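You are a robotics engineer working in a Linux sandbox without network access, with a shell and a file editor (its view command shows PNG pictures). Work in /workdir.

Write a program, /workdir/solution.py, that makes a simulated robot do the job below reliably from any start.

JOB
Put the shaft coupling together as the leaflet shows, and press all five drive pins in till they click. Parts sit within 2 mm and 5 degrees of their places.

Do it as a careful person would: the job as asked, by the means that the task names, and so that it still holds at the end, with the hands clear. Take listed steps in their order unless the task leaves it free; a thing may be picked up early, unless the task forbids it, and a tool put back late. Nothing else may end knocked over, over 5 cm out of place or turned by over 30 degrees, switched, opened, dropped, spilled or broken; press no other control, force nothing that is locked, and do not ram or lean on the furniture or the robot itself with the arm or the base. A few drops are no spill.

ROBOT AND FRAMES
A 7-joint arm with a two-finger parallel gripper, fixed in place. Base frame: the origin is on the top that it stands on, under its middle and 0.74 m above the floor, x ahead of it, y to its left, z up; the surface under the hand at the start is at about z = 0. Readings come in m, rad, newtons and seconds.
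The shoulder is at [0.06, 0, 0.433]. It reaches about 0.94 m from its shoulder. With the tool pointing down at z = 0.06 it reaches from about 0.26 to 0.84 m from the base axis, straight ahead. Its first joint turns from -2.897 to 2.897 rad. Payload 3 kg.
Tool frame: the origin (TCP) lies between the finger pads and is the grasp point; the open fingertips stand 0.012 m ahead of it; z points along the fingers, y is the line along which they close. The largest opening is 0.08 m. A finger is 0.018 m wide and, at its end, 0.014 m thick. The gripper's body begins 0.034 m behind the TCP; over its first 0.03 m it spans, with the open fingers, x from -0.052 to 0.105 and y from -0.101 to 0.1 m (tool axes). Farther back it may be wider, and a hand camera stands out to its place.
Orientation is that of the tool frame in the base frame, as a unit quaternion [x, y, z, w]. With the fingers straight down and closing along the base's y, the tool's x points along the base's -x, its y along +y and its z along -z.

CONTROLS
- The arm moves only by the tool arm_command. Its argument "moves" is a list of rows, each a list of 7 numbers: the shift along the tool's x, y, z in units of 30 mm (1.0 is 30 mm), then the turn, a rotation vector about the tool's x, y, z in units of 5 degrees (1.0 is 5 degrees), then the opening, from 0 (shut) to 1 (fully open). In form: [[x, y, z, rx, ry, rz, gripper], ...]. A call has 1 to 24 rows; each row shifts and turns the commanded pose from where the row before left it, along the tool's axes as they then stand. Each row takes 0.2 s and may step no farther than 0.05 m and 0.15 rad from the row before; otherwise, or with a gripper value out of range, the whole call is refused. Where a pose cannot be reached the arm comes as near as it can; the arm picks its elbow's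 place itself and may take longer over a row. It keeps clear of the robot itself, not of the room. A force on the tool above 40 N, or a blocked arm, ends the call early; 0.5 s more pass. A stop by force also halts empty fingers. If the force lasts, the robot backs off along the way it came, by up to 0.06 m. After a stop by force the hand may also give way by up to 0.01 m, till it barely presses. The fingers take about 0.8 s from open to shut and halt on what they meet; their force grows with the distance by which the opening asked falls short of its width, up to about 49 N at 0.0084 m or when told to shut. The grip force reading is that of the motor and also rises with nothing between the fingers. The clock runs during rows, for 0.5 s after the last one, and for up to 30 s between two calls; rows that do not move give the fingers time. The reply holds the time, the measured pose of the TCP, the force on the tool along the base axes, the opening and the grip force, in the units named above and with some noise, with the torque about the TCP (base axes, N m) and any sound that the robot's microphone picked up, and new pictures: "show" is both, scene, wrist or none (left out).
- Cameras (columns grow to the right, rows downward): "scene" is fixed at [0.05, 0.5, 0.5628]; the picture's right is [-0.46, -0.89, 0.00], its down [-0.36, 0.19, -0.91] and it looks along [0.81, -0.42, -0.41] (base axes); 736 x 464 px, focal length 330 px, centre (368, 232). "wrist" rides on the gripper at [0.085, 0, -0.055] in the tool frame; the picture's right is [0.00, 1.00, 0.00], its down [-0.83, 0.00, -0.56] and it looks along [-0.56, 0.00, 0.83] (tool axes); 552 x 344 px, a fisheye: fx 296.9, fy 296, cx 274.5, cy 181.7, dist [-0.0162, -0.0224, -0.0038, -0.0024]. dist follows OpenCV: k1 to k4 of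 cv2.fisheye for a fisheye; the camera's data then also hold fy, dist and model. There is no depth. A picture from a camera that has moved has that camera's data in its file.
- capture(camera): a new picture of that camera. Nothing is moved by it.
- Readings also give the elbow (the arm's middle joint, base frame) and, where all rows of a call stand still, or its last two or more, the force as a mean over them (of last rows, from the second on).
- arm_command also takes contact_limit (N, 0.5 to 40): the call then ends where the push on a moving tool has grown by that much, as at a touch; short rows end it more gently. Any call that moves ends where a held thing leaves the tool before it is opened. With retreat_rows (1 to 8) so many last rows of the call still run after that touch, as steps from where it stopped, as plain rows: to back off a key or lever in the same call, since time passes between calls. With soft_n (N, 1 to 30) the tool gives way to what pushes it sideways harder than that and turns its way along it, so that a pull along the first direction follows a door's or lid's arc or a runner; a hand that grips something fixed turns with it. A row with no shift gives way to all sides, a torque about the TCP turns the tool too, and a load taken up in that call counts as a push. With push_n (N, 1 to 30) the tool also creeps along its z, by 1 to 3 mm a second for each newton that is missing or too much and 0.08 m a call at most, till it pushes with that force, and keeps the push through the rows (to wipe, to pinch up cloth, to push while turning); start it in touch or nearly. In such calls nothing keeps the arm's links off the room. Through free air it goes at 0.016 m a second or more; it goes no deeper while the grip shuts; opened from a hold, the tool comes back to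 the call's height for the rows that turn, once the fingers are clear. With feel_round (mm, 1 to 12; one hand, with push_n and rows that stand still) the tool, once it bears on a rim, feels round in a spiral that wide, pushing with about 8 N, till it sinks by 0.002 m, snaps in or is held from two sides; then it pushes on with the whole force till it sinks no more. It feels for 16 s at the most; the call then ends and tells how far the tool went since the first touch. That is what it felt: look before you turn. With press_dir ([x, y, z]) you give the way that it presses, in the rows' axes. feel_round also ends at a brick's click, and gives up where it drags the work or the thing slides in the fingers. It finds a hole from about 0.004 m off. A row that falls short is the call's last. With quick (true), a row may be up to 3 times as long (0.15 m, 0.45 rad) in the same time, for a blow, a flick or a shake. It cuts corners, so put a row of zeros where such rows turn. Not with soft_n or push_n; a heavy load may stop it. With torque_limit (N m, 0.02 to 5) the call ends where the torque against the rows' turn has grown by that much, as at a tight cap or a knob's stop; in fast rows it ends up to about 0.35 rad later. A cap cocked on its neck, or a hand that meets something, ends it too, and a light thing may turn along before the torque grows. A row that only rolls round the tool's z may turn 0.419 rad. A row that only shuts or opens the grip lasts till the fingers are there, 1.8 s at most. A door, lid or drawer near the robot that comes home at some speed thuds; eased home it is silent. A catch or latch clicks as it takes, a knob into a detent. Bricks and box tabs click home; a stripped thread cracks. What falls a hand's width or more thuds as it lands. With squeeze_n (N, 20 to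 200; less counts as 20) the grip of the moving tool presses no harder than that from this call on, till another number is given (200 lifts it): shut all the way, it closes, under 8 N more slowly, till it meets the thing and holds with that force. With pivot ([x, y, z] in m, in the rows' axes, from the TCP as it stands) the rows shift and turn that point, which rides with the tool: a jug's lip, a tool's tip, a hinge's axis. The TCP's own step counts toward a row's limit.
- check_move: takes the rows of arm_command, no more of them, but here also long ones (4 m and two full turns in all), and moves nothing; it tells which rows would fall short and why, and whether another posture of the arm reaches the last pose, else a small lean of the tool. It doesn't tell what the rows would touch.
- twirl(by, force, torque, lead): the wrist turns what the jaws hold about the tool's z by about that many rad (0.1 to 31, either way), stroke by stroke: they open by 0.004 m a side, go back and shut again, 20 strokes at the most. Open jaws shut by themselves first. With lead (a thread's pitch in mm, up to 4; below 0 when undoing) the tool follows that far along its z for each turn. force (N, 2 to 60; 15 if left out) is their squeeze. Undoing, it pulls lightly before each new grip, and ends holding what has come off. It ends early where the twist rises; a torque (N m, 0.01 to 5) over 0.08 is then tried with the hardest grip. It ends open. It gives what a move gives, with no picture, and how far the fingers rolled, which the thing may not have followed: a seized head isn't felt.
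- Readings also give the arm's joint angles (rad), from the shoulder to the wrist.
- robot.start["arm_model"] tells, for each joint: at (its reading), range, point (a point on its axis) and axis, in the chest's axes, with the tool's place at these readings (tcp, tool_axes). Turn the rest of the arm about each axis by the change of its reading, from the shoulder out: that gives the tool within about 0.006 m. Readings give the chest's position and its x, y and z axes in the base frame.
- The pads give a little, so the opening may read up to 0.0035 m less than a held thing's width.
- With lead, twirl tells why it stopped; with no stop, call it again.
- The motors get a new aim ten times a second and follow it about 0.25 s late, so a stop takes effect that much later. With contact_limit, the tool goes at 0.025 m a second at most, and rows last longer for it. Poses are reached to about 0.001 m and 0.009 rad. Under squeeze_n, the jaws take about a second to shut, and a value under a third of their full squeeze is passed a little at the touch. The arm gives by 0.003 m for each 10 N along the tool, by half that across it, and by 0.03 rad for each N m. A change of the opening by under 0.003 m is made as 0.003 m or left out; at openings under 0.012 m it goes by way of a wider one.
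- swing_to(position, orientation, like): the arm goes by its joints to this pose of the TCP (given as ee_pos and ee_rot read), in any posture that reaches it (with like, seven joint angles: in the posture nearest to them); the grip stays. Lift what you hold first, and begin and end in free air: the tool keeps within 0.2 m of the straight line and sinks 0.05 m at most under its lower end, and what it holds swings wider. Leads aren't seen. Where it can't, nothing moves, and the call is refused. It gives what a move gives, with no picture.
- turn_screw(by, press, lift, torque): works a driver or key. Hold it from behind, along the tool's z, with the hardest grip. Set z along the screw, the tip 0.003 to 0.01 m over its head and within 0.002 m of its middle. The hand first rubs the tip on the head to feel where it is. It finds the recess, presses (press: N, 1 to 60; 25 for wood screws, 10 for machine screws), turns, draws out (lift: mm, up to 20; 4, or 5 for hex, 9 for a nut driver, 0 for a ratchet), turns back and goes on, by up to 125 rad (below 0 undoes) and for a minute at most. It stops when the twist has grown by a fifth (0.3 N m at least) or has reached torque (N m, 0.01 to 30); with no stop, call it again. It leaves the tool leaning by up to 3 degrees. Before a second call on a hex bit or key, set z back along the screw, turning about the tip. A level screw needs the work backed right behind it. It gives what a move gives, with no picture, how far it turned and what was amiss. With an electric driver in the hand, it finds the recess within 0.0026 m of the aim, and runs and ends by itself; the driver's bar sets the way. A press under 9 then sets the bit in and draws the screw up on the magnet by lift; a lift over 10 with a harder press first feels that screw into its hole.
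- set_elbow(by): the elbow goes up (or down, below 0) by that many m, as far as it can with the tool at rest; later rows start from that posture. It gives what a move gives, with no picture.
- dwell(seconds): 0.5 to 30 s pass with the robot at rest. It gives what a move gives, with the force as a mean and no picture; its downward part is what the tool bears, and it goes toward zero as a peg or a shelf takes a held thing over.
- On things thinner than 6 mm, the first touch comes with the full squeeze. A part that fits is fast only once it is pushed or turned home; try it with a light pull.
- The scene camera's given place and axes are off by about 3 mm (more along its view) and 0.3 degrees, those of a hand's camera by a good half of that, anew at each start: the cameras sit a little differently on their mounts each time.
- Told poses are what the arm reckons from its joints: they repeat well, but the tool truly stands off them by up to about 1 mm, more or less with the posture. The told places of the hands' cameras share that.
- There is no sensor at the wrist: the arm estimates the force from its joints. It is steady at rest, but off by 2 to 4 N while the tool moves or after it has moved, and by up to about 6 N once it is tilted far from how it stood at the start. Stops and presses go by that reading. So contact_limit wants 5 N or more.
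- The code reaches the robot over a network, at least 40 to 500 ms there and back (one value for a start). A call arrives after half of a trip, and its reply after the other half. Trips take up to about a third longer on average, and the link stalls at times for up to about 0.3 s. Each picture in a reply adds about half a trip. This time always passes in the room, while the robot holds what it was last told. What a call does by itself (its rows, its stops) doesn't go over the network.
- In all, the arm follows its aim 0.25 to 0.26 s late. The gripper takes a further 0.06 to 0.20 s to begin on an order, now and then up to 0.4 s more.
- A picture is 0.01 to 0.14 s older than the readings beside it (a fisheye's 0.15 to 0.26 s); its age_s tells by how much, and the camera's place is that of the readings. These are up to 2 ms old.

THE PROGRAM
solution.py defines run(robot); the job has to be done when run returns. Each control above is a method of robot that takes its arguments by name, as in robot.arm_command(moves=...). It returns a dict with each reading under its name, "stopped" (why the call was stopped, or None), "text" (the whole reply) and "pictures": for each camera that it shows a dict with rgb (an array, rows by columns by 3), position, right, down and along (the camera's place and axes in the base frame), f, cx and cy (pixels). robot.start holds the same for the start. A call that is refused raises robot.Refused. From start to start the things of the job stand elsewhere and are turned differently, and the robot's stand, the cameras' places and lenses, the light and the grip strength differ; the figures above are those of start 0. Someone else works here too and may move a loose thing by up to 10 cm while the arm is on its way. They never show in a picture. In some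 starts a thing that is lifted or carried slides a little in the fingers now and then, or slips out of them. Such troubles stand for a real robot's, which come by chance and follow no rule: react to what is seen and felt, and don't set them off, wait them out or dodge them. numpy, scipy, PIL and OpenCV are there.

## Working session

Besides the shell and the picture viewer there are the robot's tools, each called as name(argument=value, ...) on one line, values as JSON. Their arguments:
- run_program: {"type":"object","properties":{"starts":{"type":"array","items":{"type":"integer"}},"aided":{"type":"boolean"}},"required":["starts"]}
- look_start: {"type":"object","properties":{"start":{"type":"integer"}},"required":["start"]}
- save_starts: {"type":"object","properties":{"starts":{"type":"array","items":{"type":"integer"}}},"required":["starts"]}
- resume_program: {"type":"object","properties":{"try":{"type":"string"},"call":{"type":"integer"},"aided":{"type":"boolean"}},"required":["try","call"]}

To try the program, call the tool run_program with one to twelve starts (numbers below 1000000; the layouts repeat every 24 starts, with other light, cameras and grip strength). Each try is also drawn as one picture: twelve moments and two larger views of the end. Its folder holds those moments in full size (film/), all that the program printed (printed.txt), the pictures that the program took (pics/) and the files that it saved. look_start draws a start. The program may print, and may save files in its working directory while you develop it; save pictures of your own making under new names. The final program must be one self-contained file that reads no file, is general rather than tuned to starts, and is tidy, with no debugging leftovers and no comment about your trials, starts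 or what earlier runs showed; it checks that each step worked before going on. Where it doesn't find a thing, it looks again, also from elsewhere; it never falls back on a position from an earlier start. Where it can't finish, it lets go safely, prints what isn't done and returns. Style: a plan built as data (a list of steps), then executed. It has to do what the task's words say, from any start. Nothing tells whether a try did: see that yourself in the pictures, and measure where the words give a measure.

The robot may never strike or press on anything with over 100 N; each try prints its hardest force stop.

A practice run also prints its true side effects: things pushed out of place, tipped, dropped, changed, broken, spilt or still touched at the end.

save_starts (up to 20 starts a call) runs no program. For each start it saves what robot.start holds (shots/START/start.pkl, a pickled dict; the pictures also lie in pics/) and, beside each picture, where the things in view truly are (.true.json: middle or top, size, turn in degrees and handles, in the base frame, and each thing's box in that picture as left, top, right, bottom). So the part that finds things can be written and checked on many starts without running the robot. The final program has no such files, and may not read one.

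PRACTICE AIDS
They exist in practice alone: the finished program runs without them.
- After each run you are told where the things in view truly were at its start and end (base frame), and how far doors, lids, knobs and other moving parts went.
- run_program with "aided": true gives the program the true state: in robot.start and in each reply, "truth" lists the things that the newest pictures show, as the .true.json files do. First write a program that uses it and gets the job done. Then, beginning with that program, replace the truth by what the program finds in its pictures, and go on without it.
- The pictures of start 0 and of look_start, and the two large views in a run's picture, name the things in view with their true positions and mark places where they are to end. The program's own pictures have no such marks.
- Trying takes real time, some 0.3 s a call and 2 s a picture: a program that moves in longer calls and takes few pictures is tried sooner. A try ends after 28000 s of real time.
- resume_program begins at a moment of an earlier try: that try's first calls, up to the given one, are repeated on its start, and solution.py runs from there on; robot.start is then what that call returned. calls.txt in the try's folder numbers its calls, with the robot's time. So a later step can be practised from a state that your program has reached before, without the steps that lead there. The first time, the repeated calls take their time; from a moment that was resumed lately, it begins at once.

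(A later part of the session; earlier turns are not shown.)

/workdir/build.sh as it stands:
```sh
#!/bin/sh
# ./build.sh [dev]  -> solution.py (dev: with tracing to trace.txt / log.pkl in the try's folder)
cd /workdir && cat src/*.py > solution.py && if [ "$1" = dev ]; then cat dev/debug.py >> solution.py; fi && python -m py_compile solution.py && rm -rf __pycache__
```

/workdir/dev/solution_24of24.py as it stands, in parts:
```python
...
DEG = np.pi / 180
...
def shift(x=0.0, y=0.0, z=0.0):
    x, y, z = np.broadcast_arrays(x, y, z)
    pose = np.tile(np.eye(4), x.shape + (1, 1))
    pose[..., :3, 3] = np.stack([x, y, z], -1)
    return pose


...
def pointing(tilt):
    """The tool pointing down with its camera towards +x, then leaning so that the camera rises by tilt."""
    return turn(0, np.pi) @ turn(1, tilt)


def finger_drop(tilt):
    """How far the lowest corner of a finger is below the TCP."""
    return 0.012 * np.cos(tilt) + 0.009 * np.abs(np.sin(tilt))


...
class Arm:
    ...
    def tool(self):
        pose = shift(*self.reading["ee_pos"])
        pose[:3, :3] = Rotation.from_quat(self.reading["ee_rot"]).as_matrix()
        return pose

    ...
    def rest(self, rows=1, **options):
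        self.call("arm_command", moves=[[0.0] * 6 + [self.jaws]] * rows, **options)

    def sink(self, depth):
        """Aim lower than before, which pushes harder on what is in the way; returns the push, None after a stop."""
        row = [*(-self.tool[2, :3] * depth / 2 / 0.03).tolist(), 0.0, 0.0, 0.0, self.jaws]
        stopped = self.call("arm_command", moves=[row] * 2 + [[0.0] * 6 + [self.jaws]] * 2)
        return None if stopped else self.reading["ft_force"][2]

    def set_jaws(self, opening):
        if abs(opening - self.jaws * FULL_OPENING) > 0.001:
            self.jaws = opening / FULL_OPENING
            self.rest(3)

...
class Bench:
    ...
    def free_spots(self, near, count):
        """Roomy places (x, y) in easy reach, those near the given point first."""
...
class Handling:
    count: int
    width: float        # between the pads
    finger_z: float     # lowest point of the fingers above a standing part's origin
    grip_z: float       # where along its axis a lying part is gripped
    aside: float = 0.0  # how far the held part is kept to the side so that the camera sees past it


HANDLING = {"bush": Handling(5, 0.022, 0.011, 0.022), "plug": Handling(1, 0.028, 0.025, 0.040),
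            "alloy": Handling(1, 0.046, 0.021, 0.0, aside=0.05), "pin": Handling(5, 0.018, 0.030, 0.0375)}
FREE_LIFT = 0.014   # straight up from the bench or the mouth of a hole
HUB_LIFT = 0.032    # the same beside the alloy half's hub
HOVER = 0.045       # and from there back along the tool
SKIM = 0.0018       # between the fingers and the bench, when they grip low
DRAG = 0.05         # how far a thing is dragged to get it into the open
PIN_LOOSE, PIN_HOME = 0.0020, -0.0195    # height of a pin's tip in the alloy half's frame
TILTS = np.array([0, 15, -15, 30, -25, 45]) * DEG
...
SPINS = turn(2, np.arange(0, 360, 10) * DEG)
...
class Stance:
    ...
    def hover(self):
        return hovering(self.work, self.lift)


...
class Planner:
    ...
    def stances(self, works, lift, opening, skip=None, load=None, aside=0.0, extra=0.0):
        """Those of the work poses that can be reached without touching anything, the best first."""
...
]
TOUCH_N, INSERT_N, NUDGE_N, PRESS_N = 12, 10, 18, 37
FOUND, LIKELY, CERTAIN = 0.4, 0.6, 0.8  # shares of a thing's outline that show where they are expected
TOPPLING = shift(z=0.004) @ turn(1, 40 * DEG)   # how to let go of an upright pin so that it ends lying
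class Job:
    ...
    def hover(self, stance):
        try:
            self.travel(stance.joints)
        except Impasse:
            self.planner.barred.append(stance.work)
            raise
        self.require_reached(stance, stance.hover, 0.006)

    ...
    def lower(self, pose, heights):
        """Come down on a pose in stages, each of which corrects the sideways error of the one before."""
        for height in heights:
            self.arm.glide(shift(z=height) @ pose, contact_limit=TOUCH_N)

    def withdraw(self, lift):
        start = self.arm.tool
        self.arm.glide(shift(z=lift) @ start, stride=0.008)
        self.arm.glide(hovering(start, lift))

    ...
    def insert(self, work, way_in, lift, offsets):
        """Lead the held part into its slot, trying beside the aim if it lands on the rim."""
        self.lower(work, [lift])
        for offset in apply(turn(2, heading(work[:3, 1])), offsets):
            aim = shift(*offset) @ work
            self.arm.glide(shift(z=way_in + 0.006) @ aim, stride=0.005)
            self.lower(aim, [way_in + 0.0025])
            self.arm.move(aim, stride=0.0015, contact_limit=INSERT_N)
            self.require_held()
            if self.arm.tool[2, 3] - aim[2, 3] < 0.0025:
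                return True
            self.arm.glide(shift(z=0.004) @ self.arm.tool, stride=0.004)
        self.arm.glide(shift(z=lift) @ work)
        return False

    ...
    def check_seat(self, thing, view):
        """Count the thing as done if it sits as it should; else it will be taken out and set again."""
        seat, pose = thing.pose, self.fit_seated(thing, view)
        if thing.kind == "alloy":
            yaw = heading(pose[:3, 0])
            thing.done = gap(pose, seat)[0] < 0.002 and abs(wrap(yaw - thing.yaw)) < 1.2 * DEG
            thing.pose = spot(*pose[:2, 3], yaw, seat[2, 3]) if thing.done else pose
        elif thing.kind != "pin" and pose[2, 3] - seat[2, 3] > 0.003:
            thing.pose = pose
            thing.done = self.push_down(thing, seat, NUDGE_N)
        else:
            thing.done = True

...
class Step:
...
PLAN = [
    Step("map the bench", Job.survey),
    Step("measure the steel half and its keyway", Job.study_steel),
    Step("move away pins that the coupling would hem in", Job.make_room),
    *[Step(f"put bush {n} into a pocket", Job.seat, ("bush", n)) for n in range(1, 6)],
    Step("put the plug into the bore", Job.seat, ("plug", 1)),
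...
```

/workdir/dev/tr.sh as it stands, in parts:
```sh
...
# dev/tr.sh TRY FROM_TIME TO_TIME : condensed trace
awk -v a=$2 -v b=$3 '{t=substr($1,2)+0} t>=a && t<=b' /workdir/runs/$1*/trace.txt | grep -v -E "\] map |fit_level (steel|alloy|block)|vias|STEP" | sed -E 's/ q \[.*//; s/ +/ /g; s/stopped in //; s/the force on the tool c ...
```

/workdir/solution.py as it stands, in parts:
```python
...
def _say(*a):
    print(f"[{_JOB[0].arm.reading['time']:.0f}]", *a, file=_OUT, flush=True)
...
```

```bash
cd /workdir && grep -n -E "study|mount|insert|measure_grip" runs/028_start86/trace.txt | sed -E 's/ +/ /g' | cut -c1-170 | head -20; T=$(grep "measure_grip plug" runs/028_start86/trace.txt | head -1 | sed -E 's/^\[([0-9]+).*/\1/'); awk -v a=$T '{t=substr($1,2)+0} t>=a-14 && t<=a+85' runs/028_start86/trace.txt | sed -E 's/ +/ /g; s/stopped in //' | cut -c1-170; awk -v a=$T '{t=substr($1,2)+0} t>=a && t<=a+14' runs/028_start86/all.txt | sed -E 's/ +/ /g' | cut -c1-220
```

```text
8:[61] study_steel steel v10 sup 0.95 d [-0.1 -0.03 0. ] r [ 0. 0. -0.] TRUE-ERR [ 0.23 -0.02 0. ] yaw 0.1 mount [-1.65 0.72 0.33] [-0.03 0.08 0.01]
16:[99] measure_grip bush v12 sup 0.98 d [-0.1 -0.08 -0.52] r [-0. 0.14 0. ] TRUE-ERR [ 0.09 -0.05 0.19] 
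17:[99] measure_grip bush v12 sup 0.98 d [-0.03 -0.07 -0.56] r [-0. 0.66 0. ] TRUE-ERR [ 0.13 -0.1 0.23] 
19:[106] insert True way 7.6 off [ 0.09 -0.11 -0.28] F [1.3, -0.9, 0.0]
26:[136] measure_grip bush v15 sup 1.00 d [ 0.11 0.34 -0.21] r [-0. 0.25 0. ] TRUE-ERR [-0.21 0.16 1.01] 
27:[136] measure_grip bush v15 sup 1.00 d [ 0.24 0.34 -0.29] r [-0. 1.13 0. ] TRUE-ERR [-0.08 0.17 1.09] 
30:[149] insert True way 8.4 off [ 0.22 -1.04 0.8 ] F [0.9, 0.4, -0.5]
37:[183] measure_grip bush v18 sup 1.00 d [ 0.24 -0.65 -0.2 ] r [-0. -0.22 -0. ] TRUE-ERR [-0.29 -1.2 0.51] 
38:[183] measure_grip bush v18 sup 1.00 d [ 0.63 -0.65 -0.51] r [ 0. -1.08 0. ] TRUE-ERR [-0.53 -1.36 0.91] 
42:[200] insert True way 8.7 off [-0.32 -0.12 0.68] F [1.5, 1.3, -0.5]
49:[228] measure_grip bush v21 sup 0.95 d [ 0.41 -0.73 0.14] r [-0. -0.23 -0. ] TRUE-ERR [ 0.54 -0.69 1.11] 
50:[228] measure_grip bush v21 sup 0.97 d [ 0.88 -0.71 -0.23] r [ 0. -1.21 0. ] TRUE-ERR [ 0.2 -0.81 1.6 ] 
52:[236] insert True way 8.7 off [ 0.16 -0.09 -0.21] F [0.8, 0.8, 1.2]
65:[278] measure_grip bush v25 sup 0.95 d [-0.26 -0.74 -0.83] r [ 0. -0.13 0. ] TRUE-ERR [ 0.07 -0.43 1.63] 
66:[278] measure_grip bush v25 sup 1.00 d [ 0.48 -0.67 -1.37] r [ 0. -1.84 0. ] TRUE-ERR [-0.28 -0.56 2.48] 
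70:[294] insert True way 7.2 off [-0.43 -0.46 0.56] F [4.1, -0.1, 0.1]
87:[396] measure_grip plug v38 sup 0.91 d [-0.72 -0.74 -0.25] r [-0. 0.22 -0. ] TRUE-ERR [ 1.68 -0.23 -0.23] 
88:[396] measure_grip plug v38 sup 0.98 d [-1.77 -0.71 -0.02] r [-0. -3.67 -0. ] TRUE-ERR [ 2.56 0.15 -0.72] 
95:[428] insert False way 18.0 off [ 0.02 0.26 32.27] F [0.9, -0.7, -3.2]
96:[430] measure_grip plug v39 sup 0.98 d [-0.43 0.06 -0.02] r [0. 0.42 0. ] TRUE-ERR [ 1.33 0.18 -0.82] 
[384] fit_level plug v37 sup 0.90 d [0.25 2.18 0.02] r [-0. 0. -0.] TRUE-ERR [ 0.37 -1.04 0.02] 
[384] fit_level plug v37 sup 0.90 d [-1.39 0.65 0.01] r [-0. 0. 0.] TRUE-ERR [ 0.38 -1.04 0.01] 
[393] pick True 0.0274
[396] measure_grip plug v38 sup 0.91 d [-0.72 -0.74 -0.25] r [-0. 0.22 -0. ] TRUE-ERR [ 1.68 -0.23 -0.23] 
[396] measure_grip plug v38 sup 0.98 d [-1.77 -0.71 -0.02] r [-0. -3.67 -0. ] TRUE-ERR [ 2.56 0.15 -0.72] 
[396] fit_level steel v38 sup 0.98 d [-0.06 -0.47 0.27] r [-0. -0. 0.08] TRUE-ERR [ 0.12 -0.61 0.01] yaw -0.7 
[404] arm_command STOP row 11: TOUCH [] F [1.0, 0.1, -2.7] at [390. 175.2 77.2]
[409] arm_command STOP row 6: TOUCH [] F [-0.9, -4.7, 0.3] at [389.2 175.9 83.6]
[416] arm_command STOP row 13: TOUCH [] F [0.9, -1.1, -2.7] at [389.2 175.3 74.6]
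[421] arm_command STOP row 7: TOUCH [] F [0.9, -0.6, -3.7] at [389.2 174. 83.1]
[426] arm_command STOP row 6: TOUCH [] F [-0.3, 1.1, -1.6] at [389.4 174.9 83.2]
[428] insert False way 18.0 off [ 0.02 0.26 32.27] F [0.9, -0.7, -3.2]
[430] measure_grip plug v39 sup 0.98 d [-0.43 0.06 -0.02] r [0. 0.42 0. ] TRUE-ERR [ 1.33 0.18 -0.82] 
[430] measure_grip plug v39 sup 0.97 d [-0.61 0.05 0.16] r [0. 1.16 0. ] TRUE-ERR [ 1.46 0.22 -1.05] 
[430] fit_level steel v39 sup 0.96 d [-1.14 -0.18 -0.04] r [-0. 0. -0.42] TRUE-ERR [-0.02 -0.79 -0.03] yaw -1.1 
[438] arm_command STOP row 11: TOUCH [] F [1.5, -0.5, -2.2] at [388.2 174.4 78. ]
[444] arm_command STOP row 9: TOUCH [] F [5.7, -1.1, -3.9] at [387.2 174.5 79.1]
[449] arm_command STOP row 7: TOUCH [] F [2.2, 0.7, -2.2] at [387.5 173.5 83.2]
[454] arm_command STOP row 6: TOUCH [] F [-2.4, -0.2, 3.2] at [388.7 173.8 83.5]
[459] arm_command STOP row 6: TOUCH [] F [1.9, -0.6, -3.2] at [388. 176.4 84. ]
[463] arm_command STOP row 6: TOUCH [] F [-0.4, -1.2, -3.1] at [386.2 177.2 84.7]
[468] arm_command STOP row 8: TOUCH [] F [0.0, 1.3, -3.5] at [386. 174.1 79.8]
[473] arm_command STOP row 6: TOUCH [] F [1.8, -1.2, -3.4] at [388. 172.9 83.9]
[478] arm_command STOP row 5: TOUCH [] F [0.4, -0.7, -2.7] at [390.5 176.1 84.1]
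[480] insert False way 18.0 off [-0.04 -0.3 31.92] F [-0.4, -0.9, -2.7]
[396.1] arm_command 1 {'show': 'wrist'} at [400.9 179.3 142.2] F [2.3, -1.0, -1.7] T [0.11, 0.19, 0.05] o 0.0274 q [0.47 0.29 0.01 2.57 0.04 0.54 0.06] 
[398.9] arm_command 3 {'contact_limit': 12} at [389.2 174.5 99.5] F [0.8, 0.4, -2.3] T [-0.06, 0.09, 0.11] o 0.0274 q [0.46 0.41 0.02 2.58 0.04 0.4 0.04] 
[400.1] arm_command 2 {} at [388.9 175.1 91.4] F [0.9, -0.5, -1.7] T [0.03, -0.09, 0.0] o 0.0274 q [0.46 0.44 0.02 2.57 0.04 0.39 0.05] 
[400.9] arm_command 1 {'contact_limit': 12} at [390.1 175.3 88.6] F [0.5, -0.4, -2.3] T [0.12, -0.03, 0.04] o 0.0274 q [0.46 0.45 0.02 2.57 0.04 0.38 0.05] 
[403.9] arm_command 15 {'contact_limit': 10} at [390. 175.2 77.2] F [1.0, 0.1, -2.7] T [0.11, -0.03, 0.06] o 0.0274 q [0.46 0.49 0.02 2.56 0.04 0.35 0.05] stopped in row 11: the force on the tool changed by as much 
[405.1] arm_command 2 {} at [389.1 174.8 80.8] F [0.3, -1.2, -2.7] T [0.12, -0.03, 0.06] o 0.0274 q [0.47 0.47 0.01 2.56 0.04 0.36 0.06] 
[406.3] arm_command 3 {} at [388.9 175.9 91.7] F [1.0, -0.9, -3.7] T [0.18, 0.21, 0.02] o 0.0274 q [0.46 0.44 0.02 2.57 0.04 0.39 0.05] 
[407.2] arm_command 1 {'contact_limit': 12} at [389.1 175.9 87.6] F [-0.8, 0.9, -3.8] T [0.03, 0.0, 0.15] o 0.0274 q [0.46 0.45 0.02 2.57 0.04 0.38 0.05] 
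[409.2] arm_command 14 {'contact_limit': 10} at [389.2 175.9 83.6] F [-0.9, -4.7, 0.3] T [0.37, -0.06, 0.05] o 0.0274 q [0.46 0.47 0.02 2.56 0.04 0.37 0.05] stopped in row 6: the force on the tool changed by as much a
```

```bash
cd /workdir && cat > /tmp/ins.py <<'E'
import glob,re,collections,numpy as np
R=collections.defaultdict(list)
for d in sorted(glob.glob('runs/0[12]*')):
    if int(d[5:8])<13: continue
    try: L=[re.sub(' +',' ',l) for l in open(d+'/trace.txt').read().split('\n')]
    except: continue
    cur=None
    for l in L:
        if 'measure_grip' in l and 'sup' in l:
            if cur is None or cur['n']>=2: cur=dict(kind=l.split()[2],z=[],n=0,run=d[5:],t=l.split()[0],g=[])
            cur['n']+=1; cur['g'].append(l)
        elif cur and 'TOUCH' in l: cur['z'].append(float(l.rstrip('] ').split()[-1]))
        elif cur and ' insert ' in l:
            cur['ok']='True' in l; cur['way']=float(l.split('way ')[1].split()[0]); R[cur['kind']].append(cur); cur=None
for k,r in R.items():
    print(k,len(r),'first try',sum(not x['z'] for x in r),'failed looks',sum(not x['ok'] for x in r))
    for x in r:
        if x['z'] and (k in('plug','alloy') or not x['ok']): print('   ',x['run'],x['t'],x['ok'],x['way'],x['z'])
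E
python /tmp/ins.py | cut -c1-150
```

```text
Traceback (most recent call last):
  File "/tmp/ins.py", line 14, in <module>
    cur['ok']='True' in l; cur['way']=float(l.split('way ')[1].split()[0]); R[cur['kind']].append(cur); cur=None
                                            ~~~~~~~~~~~~~~~^^^
IndexError: list index out of range
```

```bash
cd /workdir && sed -i "s/elif cur and ' insert ' in l:/elif cur and ' insert ' in l and ' way ' in l:/" /tmp/ins.py && python /tmp/ins.py | cut -c1-150
```

```text
bush 189 first try 131 failed looks 2
    023_start30 [446] False 8.0 [66.9, 67.1, 68.5, 68.2, 66.8]
    025_start35 [216] False 8.7 [67.7, 67.4, 68.1, 68.8, 68.3]
plug 40 first try 27 failed looks 8
    021_start48 [327] True 18.0 [83.5, 84.7, 84.4]
    021_start61 [318] True 18.0 [82.8, 84.0, 84.6, 83.0]
    021_start71 [333] True 18.0 [66.8]
    024_start30 [836] False 18.0 [74.8, 80.6, 75.0, 81.5, 83.0]
    024_start30 [867] False 18.0 [80.7, 81.0, 75.5, 83.0, 82.3, 82.3, 76.3, 82.8, 82.7]
    024_start30 [1243] False 18.0 [80.1, 80.8, 71.0, 81.0, 82.2]
    024_start30 [1272] True 18.0 [80.7]
    024_start36 [756] False 18.0 [81.7, 69.0, 81.6, 82.1, 82.1]
    024_start45 [831] True 18.0 [79.8]
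    025_start44 [718] False 18.0 [82.6, 78.7, 83.3, 83.0, 77.4]
    025_start44 [749] False 18.0 [77.2, 84.4, 84.3, 83.0, 75.8, 84.7, 84.4, 83.8, 82.3]
    028_start86 [396] False 18.0 [77.2, 83.6, 74.6, 83.1, 83.2]
    028_start86 [430] False 18.0 [78.0, 79.1, 83.2, 83.5, 84.0, 84.7, 79.8, 83.9, 84.1]
alloy 36 first try 32 failed looks 3
    021_start43 [362] False 17.2 [86.5, 86.8]
    024_start36 [968] False 16.8 [90.4, 89.9, 91.4, 89.6]
    024_start36 [1006] False 16.8 [89.2, 89.3, 96.3, 89.1, 97.4, 99.4, 100.2]
    024_start45 [1028] True 18.0 [91.9]
pin 167 first try 138 failed looks 5
    021_start63 [632] False 10.0 [100.7, 99.9, 95.2, 94.8, 100.4]
    024_start26 [1535] False 10.0 [100.8, 100.8, 94.7, 100.9, 100.7]
    024_start26 [1564] False 10.0 [100.7, 100.4, 100.3, 100.8, 100.7, 100.7, 99.7, 100.5, 100.9]
    024_start36 [1795] False 10.0 [100.1, 100.1, 99.7, 99.8, 100.1]
    024_start36 [1822] False 10.0 [99.8, 99.6, 99.1, 99.8, 99.6, 99.2, 98.4, 99.3, 99.6]
```

```bash
cd /workdir && python - <<'E'
p='src/70_job.py'; s=open(p).read()
old='''        """Lead the held part into its slot, trying beside the aim if it lands on the rim."""
'''
new='''        """Lead the held part into its slot, trying beside the aim if it lands on the rim.

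        A part that binds once it is well inside counts as in: let go, it straightens and drops.
        """
'''
assert old in s; s=s.replace(old,new)
old="if self.arm.tool[2, 3] - aim[2, 3] < 0.0025:"
assert old in s; s=s.replace(old,"if self.arm.tool[2, 3] - aim[2, 3] < max(way_in - WELL_INSIDE, 0.0025):")
old="TOUCH_N, INSERT_N, NUDGE_N, PRESS_N = 12, 10, 18, 37\n"
assert old in s; s=s.replace(old,old+"WELL_INSIDE = 0.006     # depth in a hole that a part can't have reached on the rim\n")
open(p,'w').write(s)
E
cat > dev/probe_low.py <<'E'

def _probe(job):
    job.arm.set_jaws(0.028)
    for x, y in job.bench.free_spots(np.array([0.5, 0.1, 0]), 2):
        for tilt in (45, 0):
            works = shift(x, y, finger_drop(tilt * DEG) + 0.004) @ SPINS @ pointing(tilt * DEG)
            st = job.planner.stances(works, FREE_LIFT, 0.028)[0]
            job.hover(st); job.lower(st.work, (0.02, 0.005, 0.0)); job.arm.rest(3); f0 = job.arm.reading['ft_force'][2]; out = []
            for i in range(16):
                f = job.arm.sink(0.0007)
                out.append(f"{(job.arm.tool[2, 3] - finger_drop(tilt * DEG)) * 1000:.1f}:{f - f0:.0f}")
                if f - f0 > 12: break
            _say('PROBE', tilt, round(x, 2), round(y, 2), ' '.join(out))
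            job.withdraw(0.02)
PLAN[9:] = [Step('probe', _probe)]
ATTEMPTS = 4
E
./build.sh dev && cat dev/probe_low.py >> solution.py
```

```text
(no output)
```

run_program(starts=[86,44], aided=true)

```text
start 86: the program ran to its end; ended at 494 s after 255 calls; force stops 0; side effects: none; picture: runs/029_start86/film.png
truly, at the start (base frame, m): steel coupling half middle [0.39, 0.175, 0.023], turned -17.0 degrees; centring plug middle [0.597, 0.04, 0.02], turned 139.0 degrees; alloy coupling half middle [0.311, -0.125, 0.019], turned -47.0 degrees; buffer bush middle [0.738, 0.273, 0.01], turned -54.0 degrees; buffer bush middle [0.524, 0.01, 0.01], turned 157.0 degrees; buffer bush middle [0.719, 0.131, 0.01], turned 67.0 degrees; buffer bush middle [0.834, 0.319, 0.01], turned 90.0 degrees; buffer bush middle [0.557, 0.252, 0.01], turned -116.0 degrees; drive pin middle [0.566, 0.12, 0.008], turned -45.0 degrees; drive pin middle [0.69, -0.007, 0.008], turned -26.0 degrees; drive pin middle [0.45, -0.044, 0.008], turned -61.0 degrees; drive pin middle [0.431, -0.3, 0.008], turned -78.0 degrees; drive pin middle [0.29, -0.002, 0.008], turned -153.0 degrees
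truly, at the end (base frame, m): steel coupling half middle [0.39, 0.175, 0.023], turned -16.0 degrees; centring plug middle [0.39, 0.175, 0.048], turned 158.0 degrees; alloy coupling half middle [0.311, -0.125, 0.019], turned -47.0 degrees; buffer bush middle [0.391, 0.135, 0.04], turned -131.0 degrees; buffer bush middle [0.428, 0.164, 0.04], turned -180.0 degrees; buffer bush middle [0.366, 0.207, 0.04], turned 91.0 degrees; buffer bush middle [0.352, 0.162, 0.04], turned -87.0 degrees; buffer bush middle [0.413, 0.208, 0.04], turned -113.0 degrees; drive pin middle [0.566, 0.12, 0.008], turned -45.0 degrees; drive pin middle [0.69, -0.007, 0.008], turned -26.0 degrees; drive pin middle [0.45, -0.044, 0.008], turned -61.0 degrees; drive pin middle [0.431, -0.3, 0.008], turned -78.0 degrees; drive pin middle [0.29, -0.002, 0.008], turned -153.0 degrees; paint marker middle [1.051, 0.148, 0.007], turned -160.0 degrees; shaft coupling leaflet middle [0.711, -0.168, 0.133], turned -136.0 degrees
The coupling is assembled and all five pins have clicked.

start 44: the program ran to its end; ended at 439 s after 239 calls; force stops 0; side effects: none; picture: runs/029_start44/film.png
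truly, at the start (base frame, m): steel coupling half middle [0.276, 0.472, 0.023], turned 83.0 degrees; centring plug middle [0.26, 0.261, 0.02], turned -163.0 degrees; alloy coupling half middle [0.211, 0.086, 0.019], turned 170.0 degrees; buffer bush middle [0.28, 0.346, 0.01], turned 59.0 degrees; buffer bush middle [0.328, 0.761, 0.01], turned 87.0 degrees; buffer bush middle [0.266, 0.725, 0.01], turned 56.0 degrees; buffer bush middle [0.461, 0.677, 0.01], turned -87.0 degrees; buffer bush middle [0.352, 0.615, 0.01], turned 126.0 degrees; drive pin middle [0.455, 0.467, 0.008], turned 65.0 degrees; drive pin middle [0.464, 0.422, 0.008], turned -31.0 degrees; drive pin middle [0.464, 0.389, 0.008], turned 58.0 degrees; drive pin middle [0.319, 0.187, 0.008], turned -96.0 degrees; drive pin middle [0.414, 0.41, 0.008], turned 179.0 degrees
truly, at the end (base frame, m): steel coupling half middle [0.276, 0.471, 0.023], turned 84.0 degrees; centring plug middle [0.276, 0.471, 0.048], turned -159.0 degrees; alloy coupling half middle [0.211, 0.086, 0.019], turned 170.0 degrees; buffer bush middle [0.296, 0.437, 0.04], turned 53.0 degrees; buffer bush middle [0.249, 0.442, 0.04], turned -7.0 degrees; buffer bush middle [0.315, 0.48, 0.04], turned -52.0 degrees; drive pin middle [0.455, 0.467, 0.008], turned 65.0 degrees; drive pin middle [0.464, 0.422, 0.008], turned -31.0 degrees; drive pin middle [0.464, 0.389, 0.008], turned 58.0 degrees; drive pin middle [0.319, 0.187, 0.008], turned -96.0 degrees; drive pin middle [0.414, 0.41, 0.008], turned 179.0 degrees; rust guard aerosol can middle [0.67, -0.1, 0.095], turned -110.0 degrees; pin block middle [0.43, 0.21, 0.013], turned -90.0 degrees; shaft coupling leaflet middle [0.619, 0.417, 0.133], turned -89.0 degrees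; easing oil aerosol can middle [0.62, -0.35, 0.095], turned -75.0 degrees
The coupling is assembled and all five pins have clicked.
```

```bash
cd /workdir && for r in 029_start86 029_start44; do sed -n '/PLAN w28 plug/,$p' runs/$r/trace.txt | sed -E 's/ +/ /g; s/stopped in //' | grep -v -E "vias|STEP" | cut -c1-190; done; python - <<'E'
import cv2,glob,numpy as np
im=cv2.imread('/workdir/runs/027_start86/pics/166_wrist.png')
cv2.imwrite('/workdir/pics/a.png',cv2.resize(im[240:344,140:410],None,fx=4,fy=4,interpolation=cv2.INTER_CUBIC))
E
```

```text
[295] PLAN w28 plug at [594.33 39.35 20. ] -> steel0 cost 0.8 (0.0,0.3) tilts 15,15 q [ 0.07 0.7 -0. 1.97 0.03 0.74 0.05] [ 0.49 0.29 -0.01 2.57 0.04 0.54 0.04] 1.5s
[301] fit_level plug v27 sup 0.92 d [ 3.1 -2.24 -0.08] r [-0. 0. -0.] TRUE-ERR [ 0.5 0. -0.08] 
[301] fit_level plug v27 sup 0.92 d [ 3.16 0.65 -0.08] r [-0. 0. -0.] TRUE-ERR [ 0.5 -0. -0.08] 
[310] pick True 0.0274
[313] measure_grip plug v28 sup 0.80 d [-0.71 -0.57 0.24] r [0. 0.33 0. ] TRUE-ERR [ 2.12 -0.21 -0.7 ] 
[313] measure_grip plug v28 sup 0.94 d [-0.95 -0.67 0.69] r [0. 3.72 0. ] TRUE-ERR [ 2.26 -0.26 -1.2 ] 
[313] fit_level steel v28 sup 0.94 d [-0.19 0.04 0.26] r [-0. -0. 0.03] TRUE-ERR [ 0.4 -0.25 0.16] yaw -0.1 
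[320] arm_command STOP row 11: TOUCH [] F [2.9, 0.5, -5.1] at [389.6 174.9 79.3]
[320] insert True way 18.0 off [ 0.1 -0.09 10.94] F [2.9, 0.5, -5.1]
[326] fit_seated plug v29 sup 0.94 d [-0.13 0.56 8.85] r [-0.58 -2.11 0.02] TRUE-ERR [ 1.26 0.31 -1.99] 
[331] fit_level steel v30 sup 0.99 d [-0.2 0.44 -0.23] r [ 0. 0. -0.] TRUE-ERR [ 0.2 0.2 -0.06] yaw -1.1 
[348] push True
[380] PROBE 45 0.54 0.28 2.6:-0 2.5:-0 1.6:-1 1.6:-1 0.7:-2 0.7:-2 0.3:2 0.2:3 0.2:6 0.2:6 0.2:9 0.2:9 0.2:12
[415] PROBE 0 0.54 0.28 3.7:1 3.7:1 2.6:1 1.6:1 1.6:1 0.6:1 0.6:1 0.3:3 0.3:4 0.3:6 0.3:6 0.3:9 0.3:11 0.3:11 0.3:14
[454] PROBE 45 0.64 0.27 3.0:-1 3.1:-1 2.2:-0 2.2:-0 1.1:-1 1.1:-1 0.1:1 0.1:1 -0.0:3 -0.0:3 -0.0:6 -0.0:9 -0.0:9 -0.0:12 -0.0:12 -0.0:14
[491] PROBE 0 0.64 0.27 3.7:-0 2.7:-1 1.5:-2 1.5:-2 0.6:-2 0.6:-2 0.3:0 0.3:1 0.2:3 0.2:3 0.2:5 0.2:8 0.2:8 0.2:10 0.2:10 0.2:12
[494] END cpu 98 real 747
[271] PLAN w28 plug at [262.23 259.56 20. ] -> steel0 cost 1.1 (0.3,0.3) tilts 15,15 q [0.91 0.39 0. 2.67 0.02 0.34 0.01] [ 1.13 0.56 -0. 2.07 0.07 0.78 0.13] 2.2s
[278] fit_level plug v26 sup 0.91 d [ 2.99 -0.98 -0.04] r [ 0. 0. -0.] TRUE-ERR [ 1.78 0.77 -0.04] 
[278] fit_level plug v26 sup 0.91 d [-0.44 2.21 -0.04] r [ 0. 0. -0.] TRUE-ERR [ 1.8 0.76 -0.04] 
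[287] pick True 0.0271
[290] measure_grip plug v27 sup 0.78 d [ 0. 0.17 -1.65] r [ 0. -0.15 0. ] TRUE-ERR [1.24 0.47 0.26] 
[290] measure_grip plug v27 sup 0.84 d [ 0.46 0.19 -2.05] r [ 0. -1.05 0. ] TRUE-ERR [1.03 0.2 0.76] 
[290] fit_level steel v27 sup 0.97 d [0.17 0.15 0.23] r [-0. -0. 0.] TRUE-ERR [1.01 0.04 0.22] yaw -0.1 
[298] insert True way 18.0 off [ 0.59 -0.12 0.64] F [-0.8, 2.6, 0.1]
[304] fit_seated plug v28 sup 0.97 d [ 0.06 -0.49 -0.02] r [ 0.54 -0.24 0. ] TRUE-ERR [1.07 0.55 0.2 ] 
[338] PROBE 45 0.45 -0.07 4.0:-0 3.2:-1 3.2:-1 2.2:-2 2.2:-2 1.1:-1 0.4:-1 0.3:2 0.3:2 0.3:6 0.3:6 0.3:10 0.3:10 0.3:13
[366] PROBE 0 0.45 -0.07 3.4:1 2.2:1 2.2:1 1.0:1 1.0:1 0.5:4 0.5:5 0.5:8 0.5:8 0.5:11 0.5:11 0.5:14
[404] PROBE 45 0.58 0.05 3.5:1 3.4:1 2.8:0 2.8:0 1.4:-0 1.4:-0 0.5:-1 0.5:-1 0.5:2 0.5:5 0.5:5 0.5:8 0.5:8 0.5:11 0.5:11 0.5:13
[437] PROBE 0 0.58 0.05 3.0:-1 3.0:-1 2.0:-1 1.0:0 1.0:0 0.7:3 0.7:3 0.7:6 0.7:6 0.7:9 0.7:9 0.7:12 0.7:14
[439] END cpu 83 real 656
```

```bash
cd /workdir && cp dev/src_027/70_job.py src/70_job.py && python - <<'E'
p='src/70_job.py'; s=open(p).read()
old="if self.arm.tool[2, 3] - aim[2, 3] < 0.0025:"
assert old in s; s=s.replace(old,"if self.arm.tool[2, 3] - aim[2, 3] < HANDLING[self.held.kind].short:")
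old='''"""Count the thing as done if it sits as it should; else it will be taken out and set again."""'''
assert old in s; s=s.replace(old,'''"""Count the thing as done if it sits as it should, or a push gets it there; else it will be set again."""''')
open(p,'w').write(s)
p='src/60_plan.py'; s=open(p).read()
old=s[s.index("    count: int\n"):s.index("FREE_LIFT = 0.014")]
new='''    count: int
    width: float            # between the pads
    finger_z: float         # lowest point of the fingers above a standing part's origin
    grip_z: float           # where along its axis a lying part is gripped
    short: float = 0.0025   # how far short of its way in it may be let go, if it binds
    aside: float = 0.0      # how far the held part is kept to the side so that the camera sees past it


HANDLING = {
    "bush": Handling(5, 0.022, 0.011, 0.022),
    "plug": Handling(1, 0.028, 0.025, 0.040, short=0.012),
    "alloy": Handling(1, 0.046, 0.021, 0.0, short=0.007, aside=0.05),
    "pin": Handling(5, 0.018, 0.030, 0.0375),
}
'''
s=s.replace(old,new); open(p,'w').write(s)
E
./build.sh && diff solution.py dev/solution_24of24.py; awk 'length>120' solution.py | wc -l; md5sum solution.py
```

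```text
970,974c970,973
<     width: float            # between the pads
<     finger_z: float         # lowest point of the fingers above a standing part's origin
<     grip_z: float           # where along its axis a lying part is gripped
<     short: float = 0.0025   # how far short of its way in it may be let go, if it binds
<     aside: float = 0.0      # how far the held part is kept to the side so that the camera sees past it
---
>     width: float        # between the pads
>     finger_z: float     # lowest point of the fingers above a standing part's origin
>     grip_z: float       # where along its axis a lying part is gripped
>     aside: float = 0.0  # how far the held part is kept to the side so that the camera sees past it
977,982c976,977
< HANDLING = {
<     "bush": Handling(5, 0.022, 0.011, 0.022),
<     "plug": Handling(1, 0.028, 0.025, 0.040, short=0.012),
<     "alloy": Handling(1, 0.046, 0.021, 0.0, short=0.007, aside=0.05),
<     "pin": Handling(5, 0.018, 0.030, 0.0375),
< }
---
> HANDLING = {"bush": Handling(5, 0.022, 0.011, 0.022), "plug": Handling(1, 0.028, 0.025, 0.040),
>             "alloy": Handling(1, 0.046, 0.021, 0.0, aside=0.05), "pin": Handling(5, 0.018, 0.030, 0.0375)}
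1664c1659
<             if self.arm.tool[2, 3] - aim[2, 3] < HANDLING[self.held.kind].short:
---
>             if self.arm.tool[2, 3] - aim[2, 3] < 0.0025:
1795c1790
<         """Count the thing as done if it sits as it should, or a push gets it there; else it will be set again."""
---
>         """Count the thing as done if it sits as it should; else it will be taken out and set again."""
0
0e2be2c234ab2742863141f094b9edc7  solution.py
```

```bash
cd /workdir && python - <<'E'
import cv2,numpy as np,glob,json
fs=sorted(glob.glob('runs/026_start81/pics/*_wrist.png'))
P=[json.load(open(f[:-3]+'json'))['position'] for f in fs]
hi=[i for i,p in enumerate(P) if p[2]>0.35]
starts=[i for i in hi if i-1 not in hi]
print([(fs[i][-13:-10]) for i in starts])
i=starts[2]; ims=[]
for k in list(range(i-4,i))+list(range(i+7,i+12)):
    im=cv2.imread(fs[k]); cv2.putText(im,fs[k][-13:-10]+str(np.round(P[k],2)),(5,20),0,.7,(0,255,0),2); ims.append(im)
cv2.imwrite('pics/a.png',np.vstack([np.hstack(ims[i:i+3]) for i in (0,3,6)]))
E
```

```text
['000', '099', '250', '568']
```

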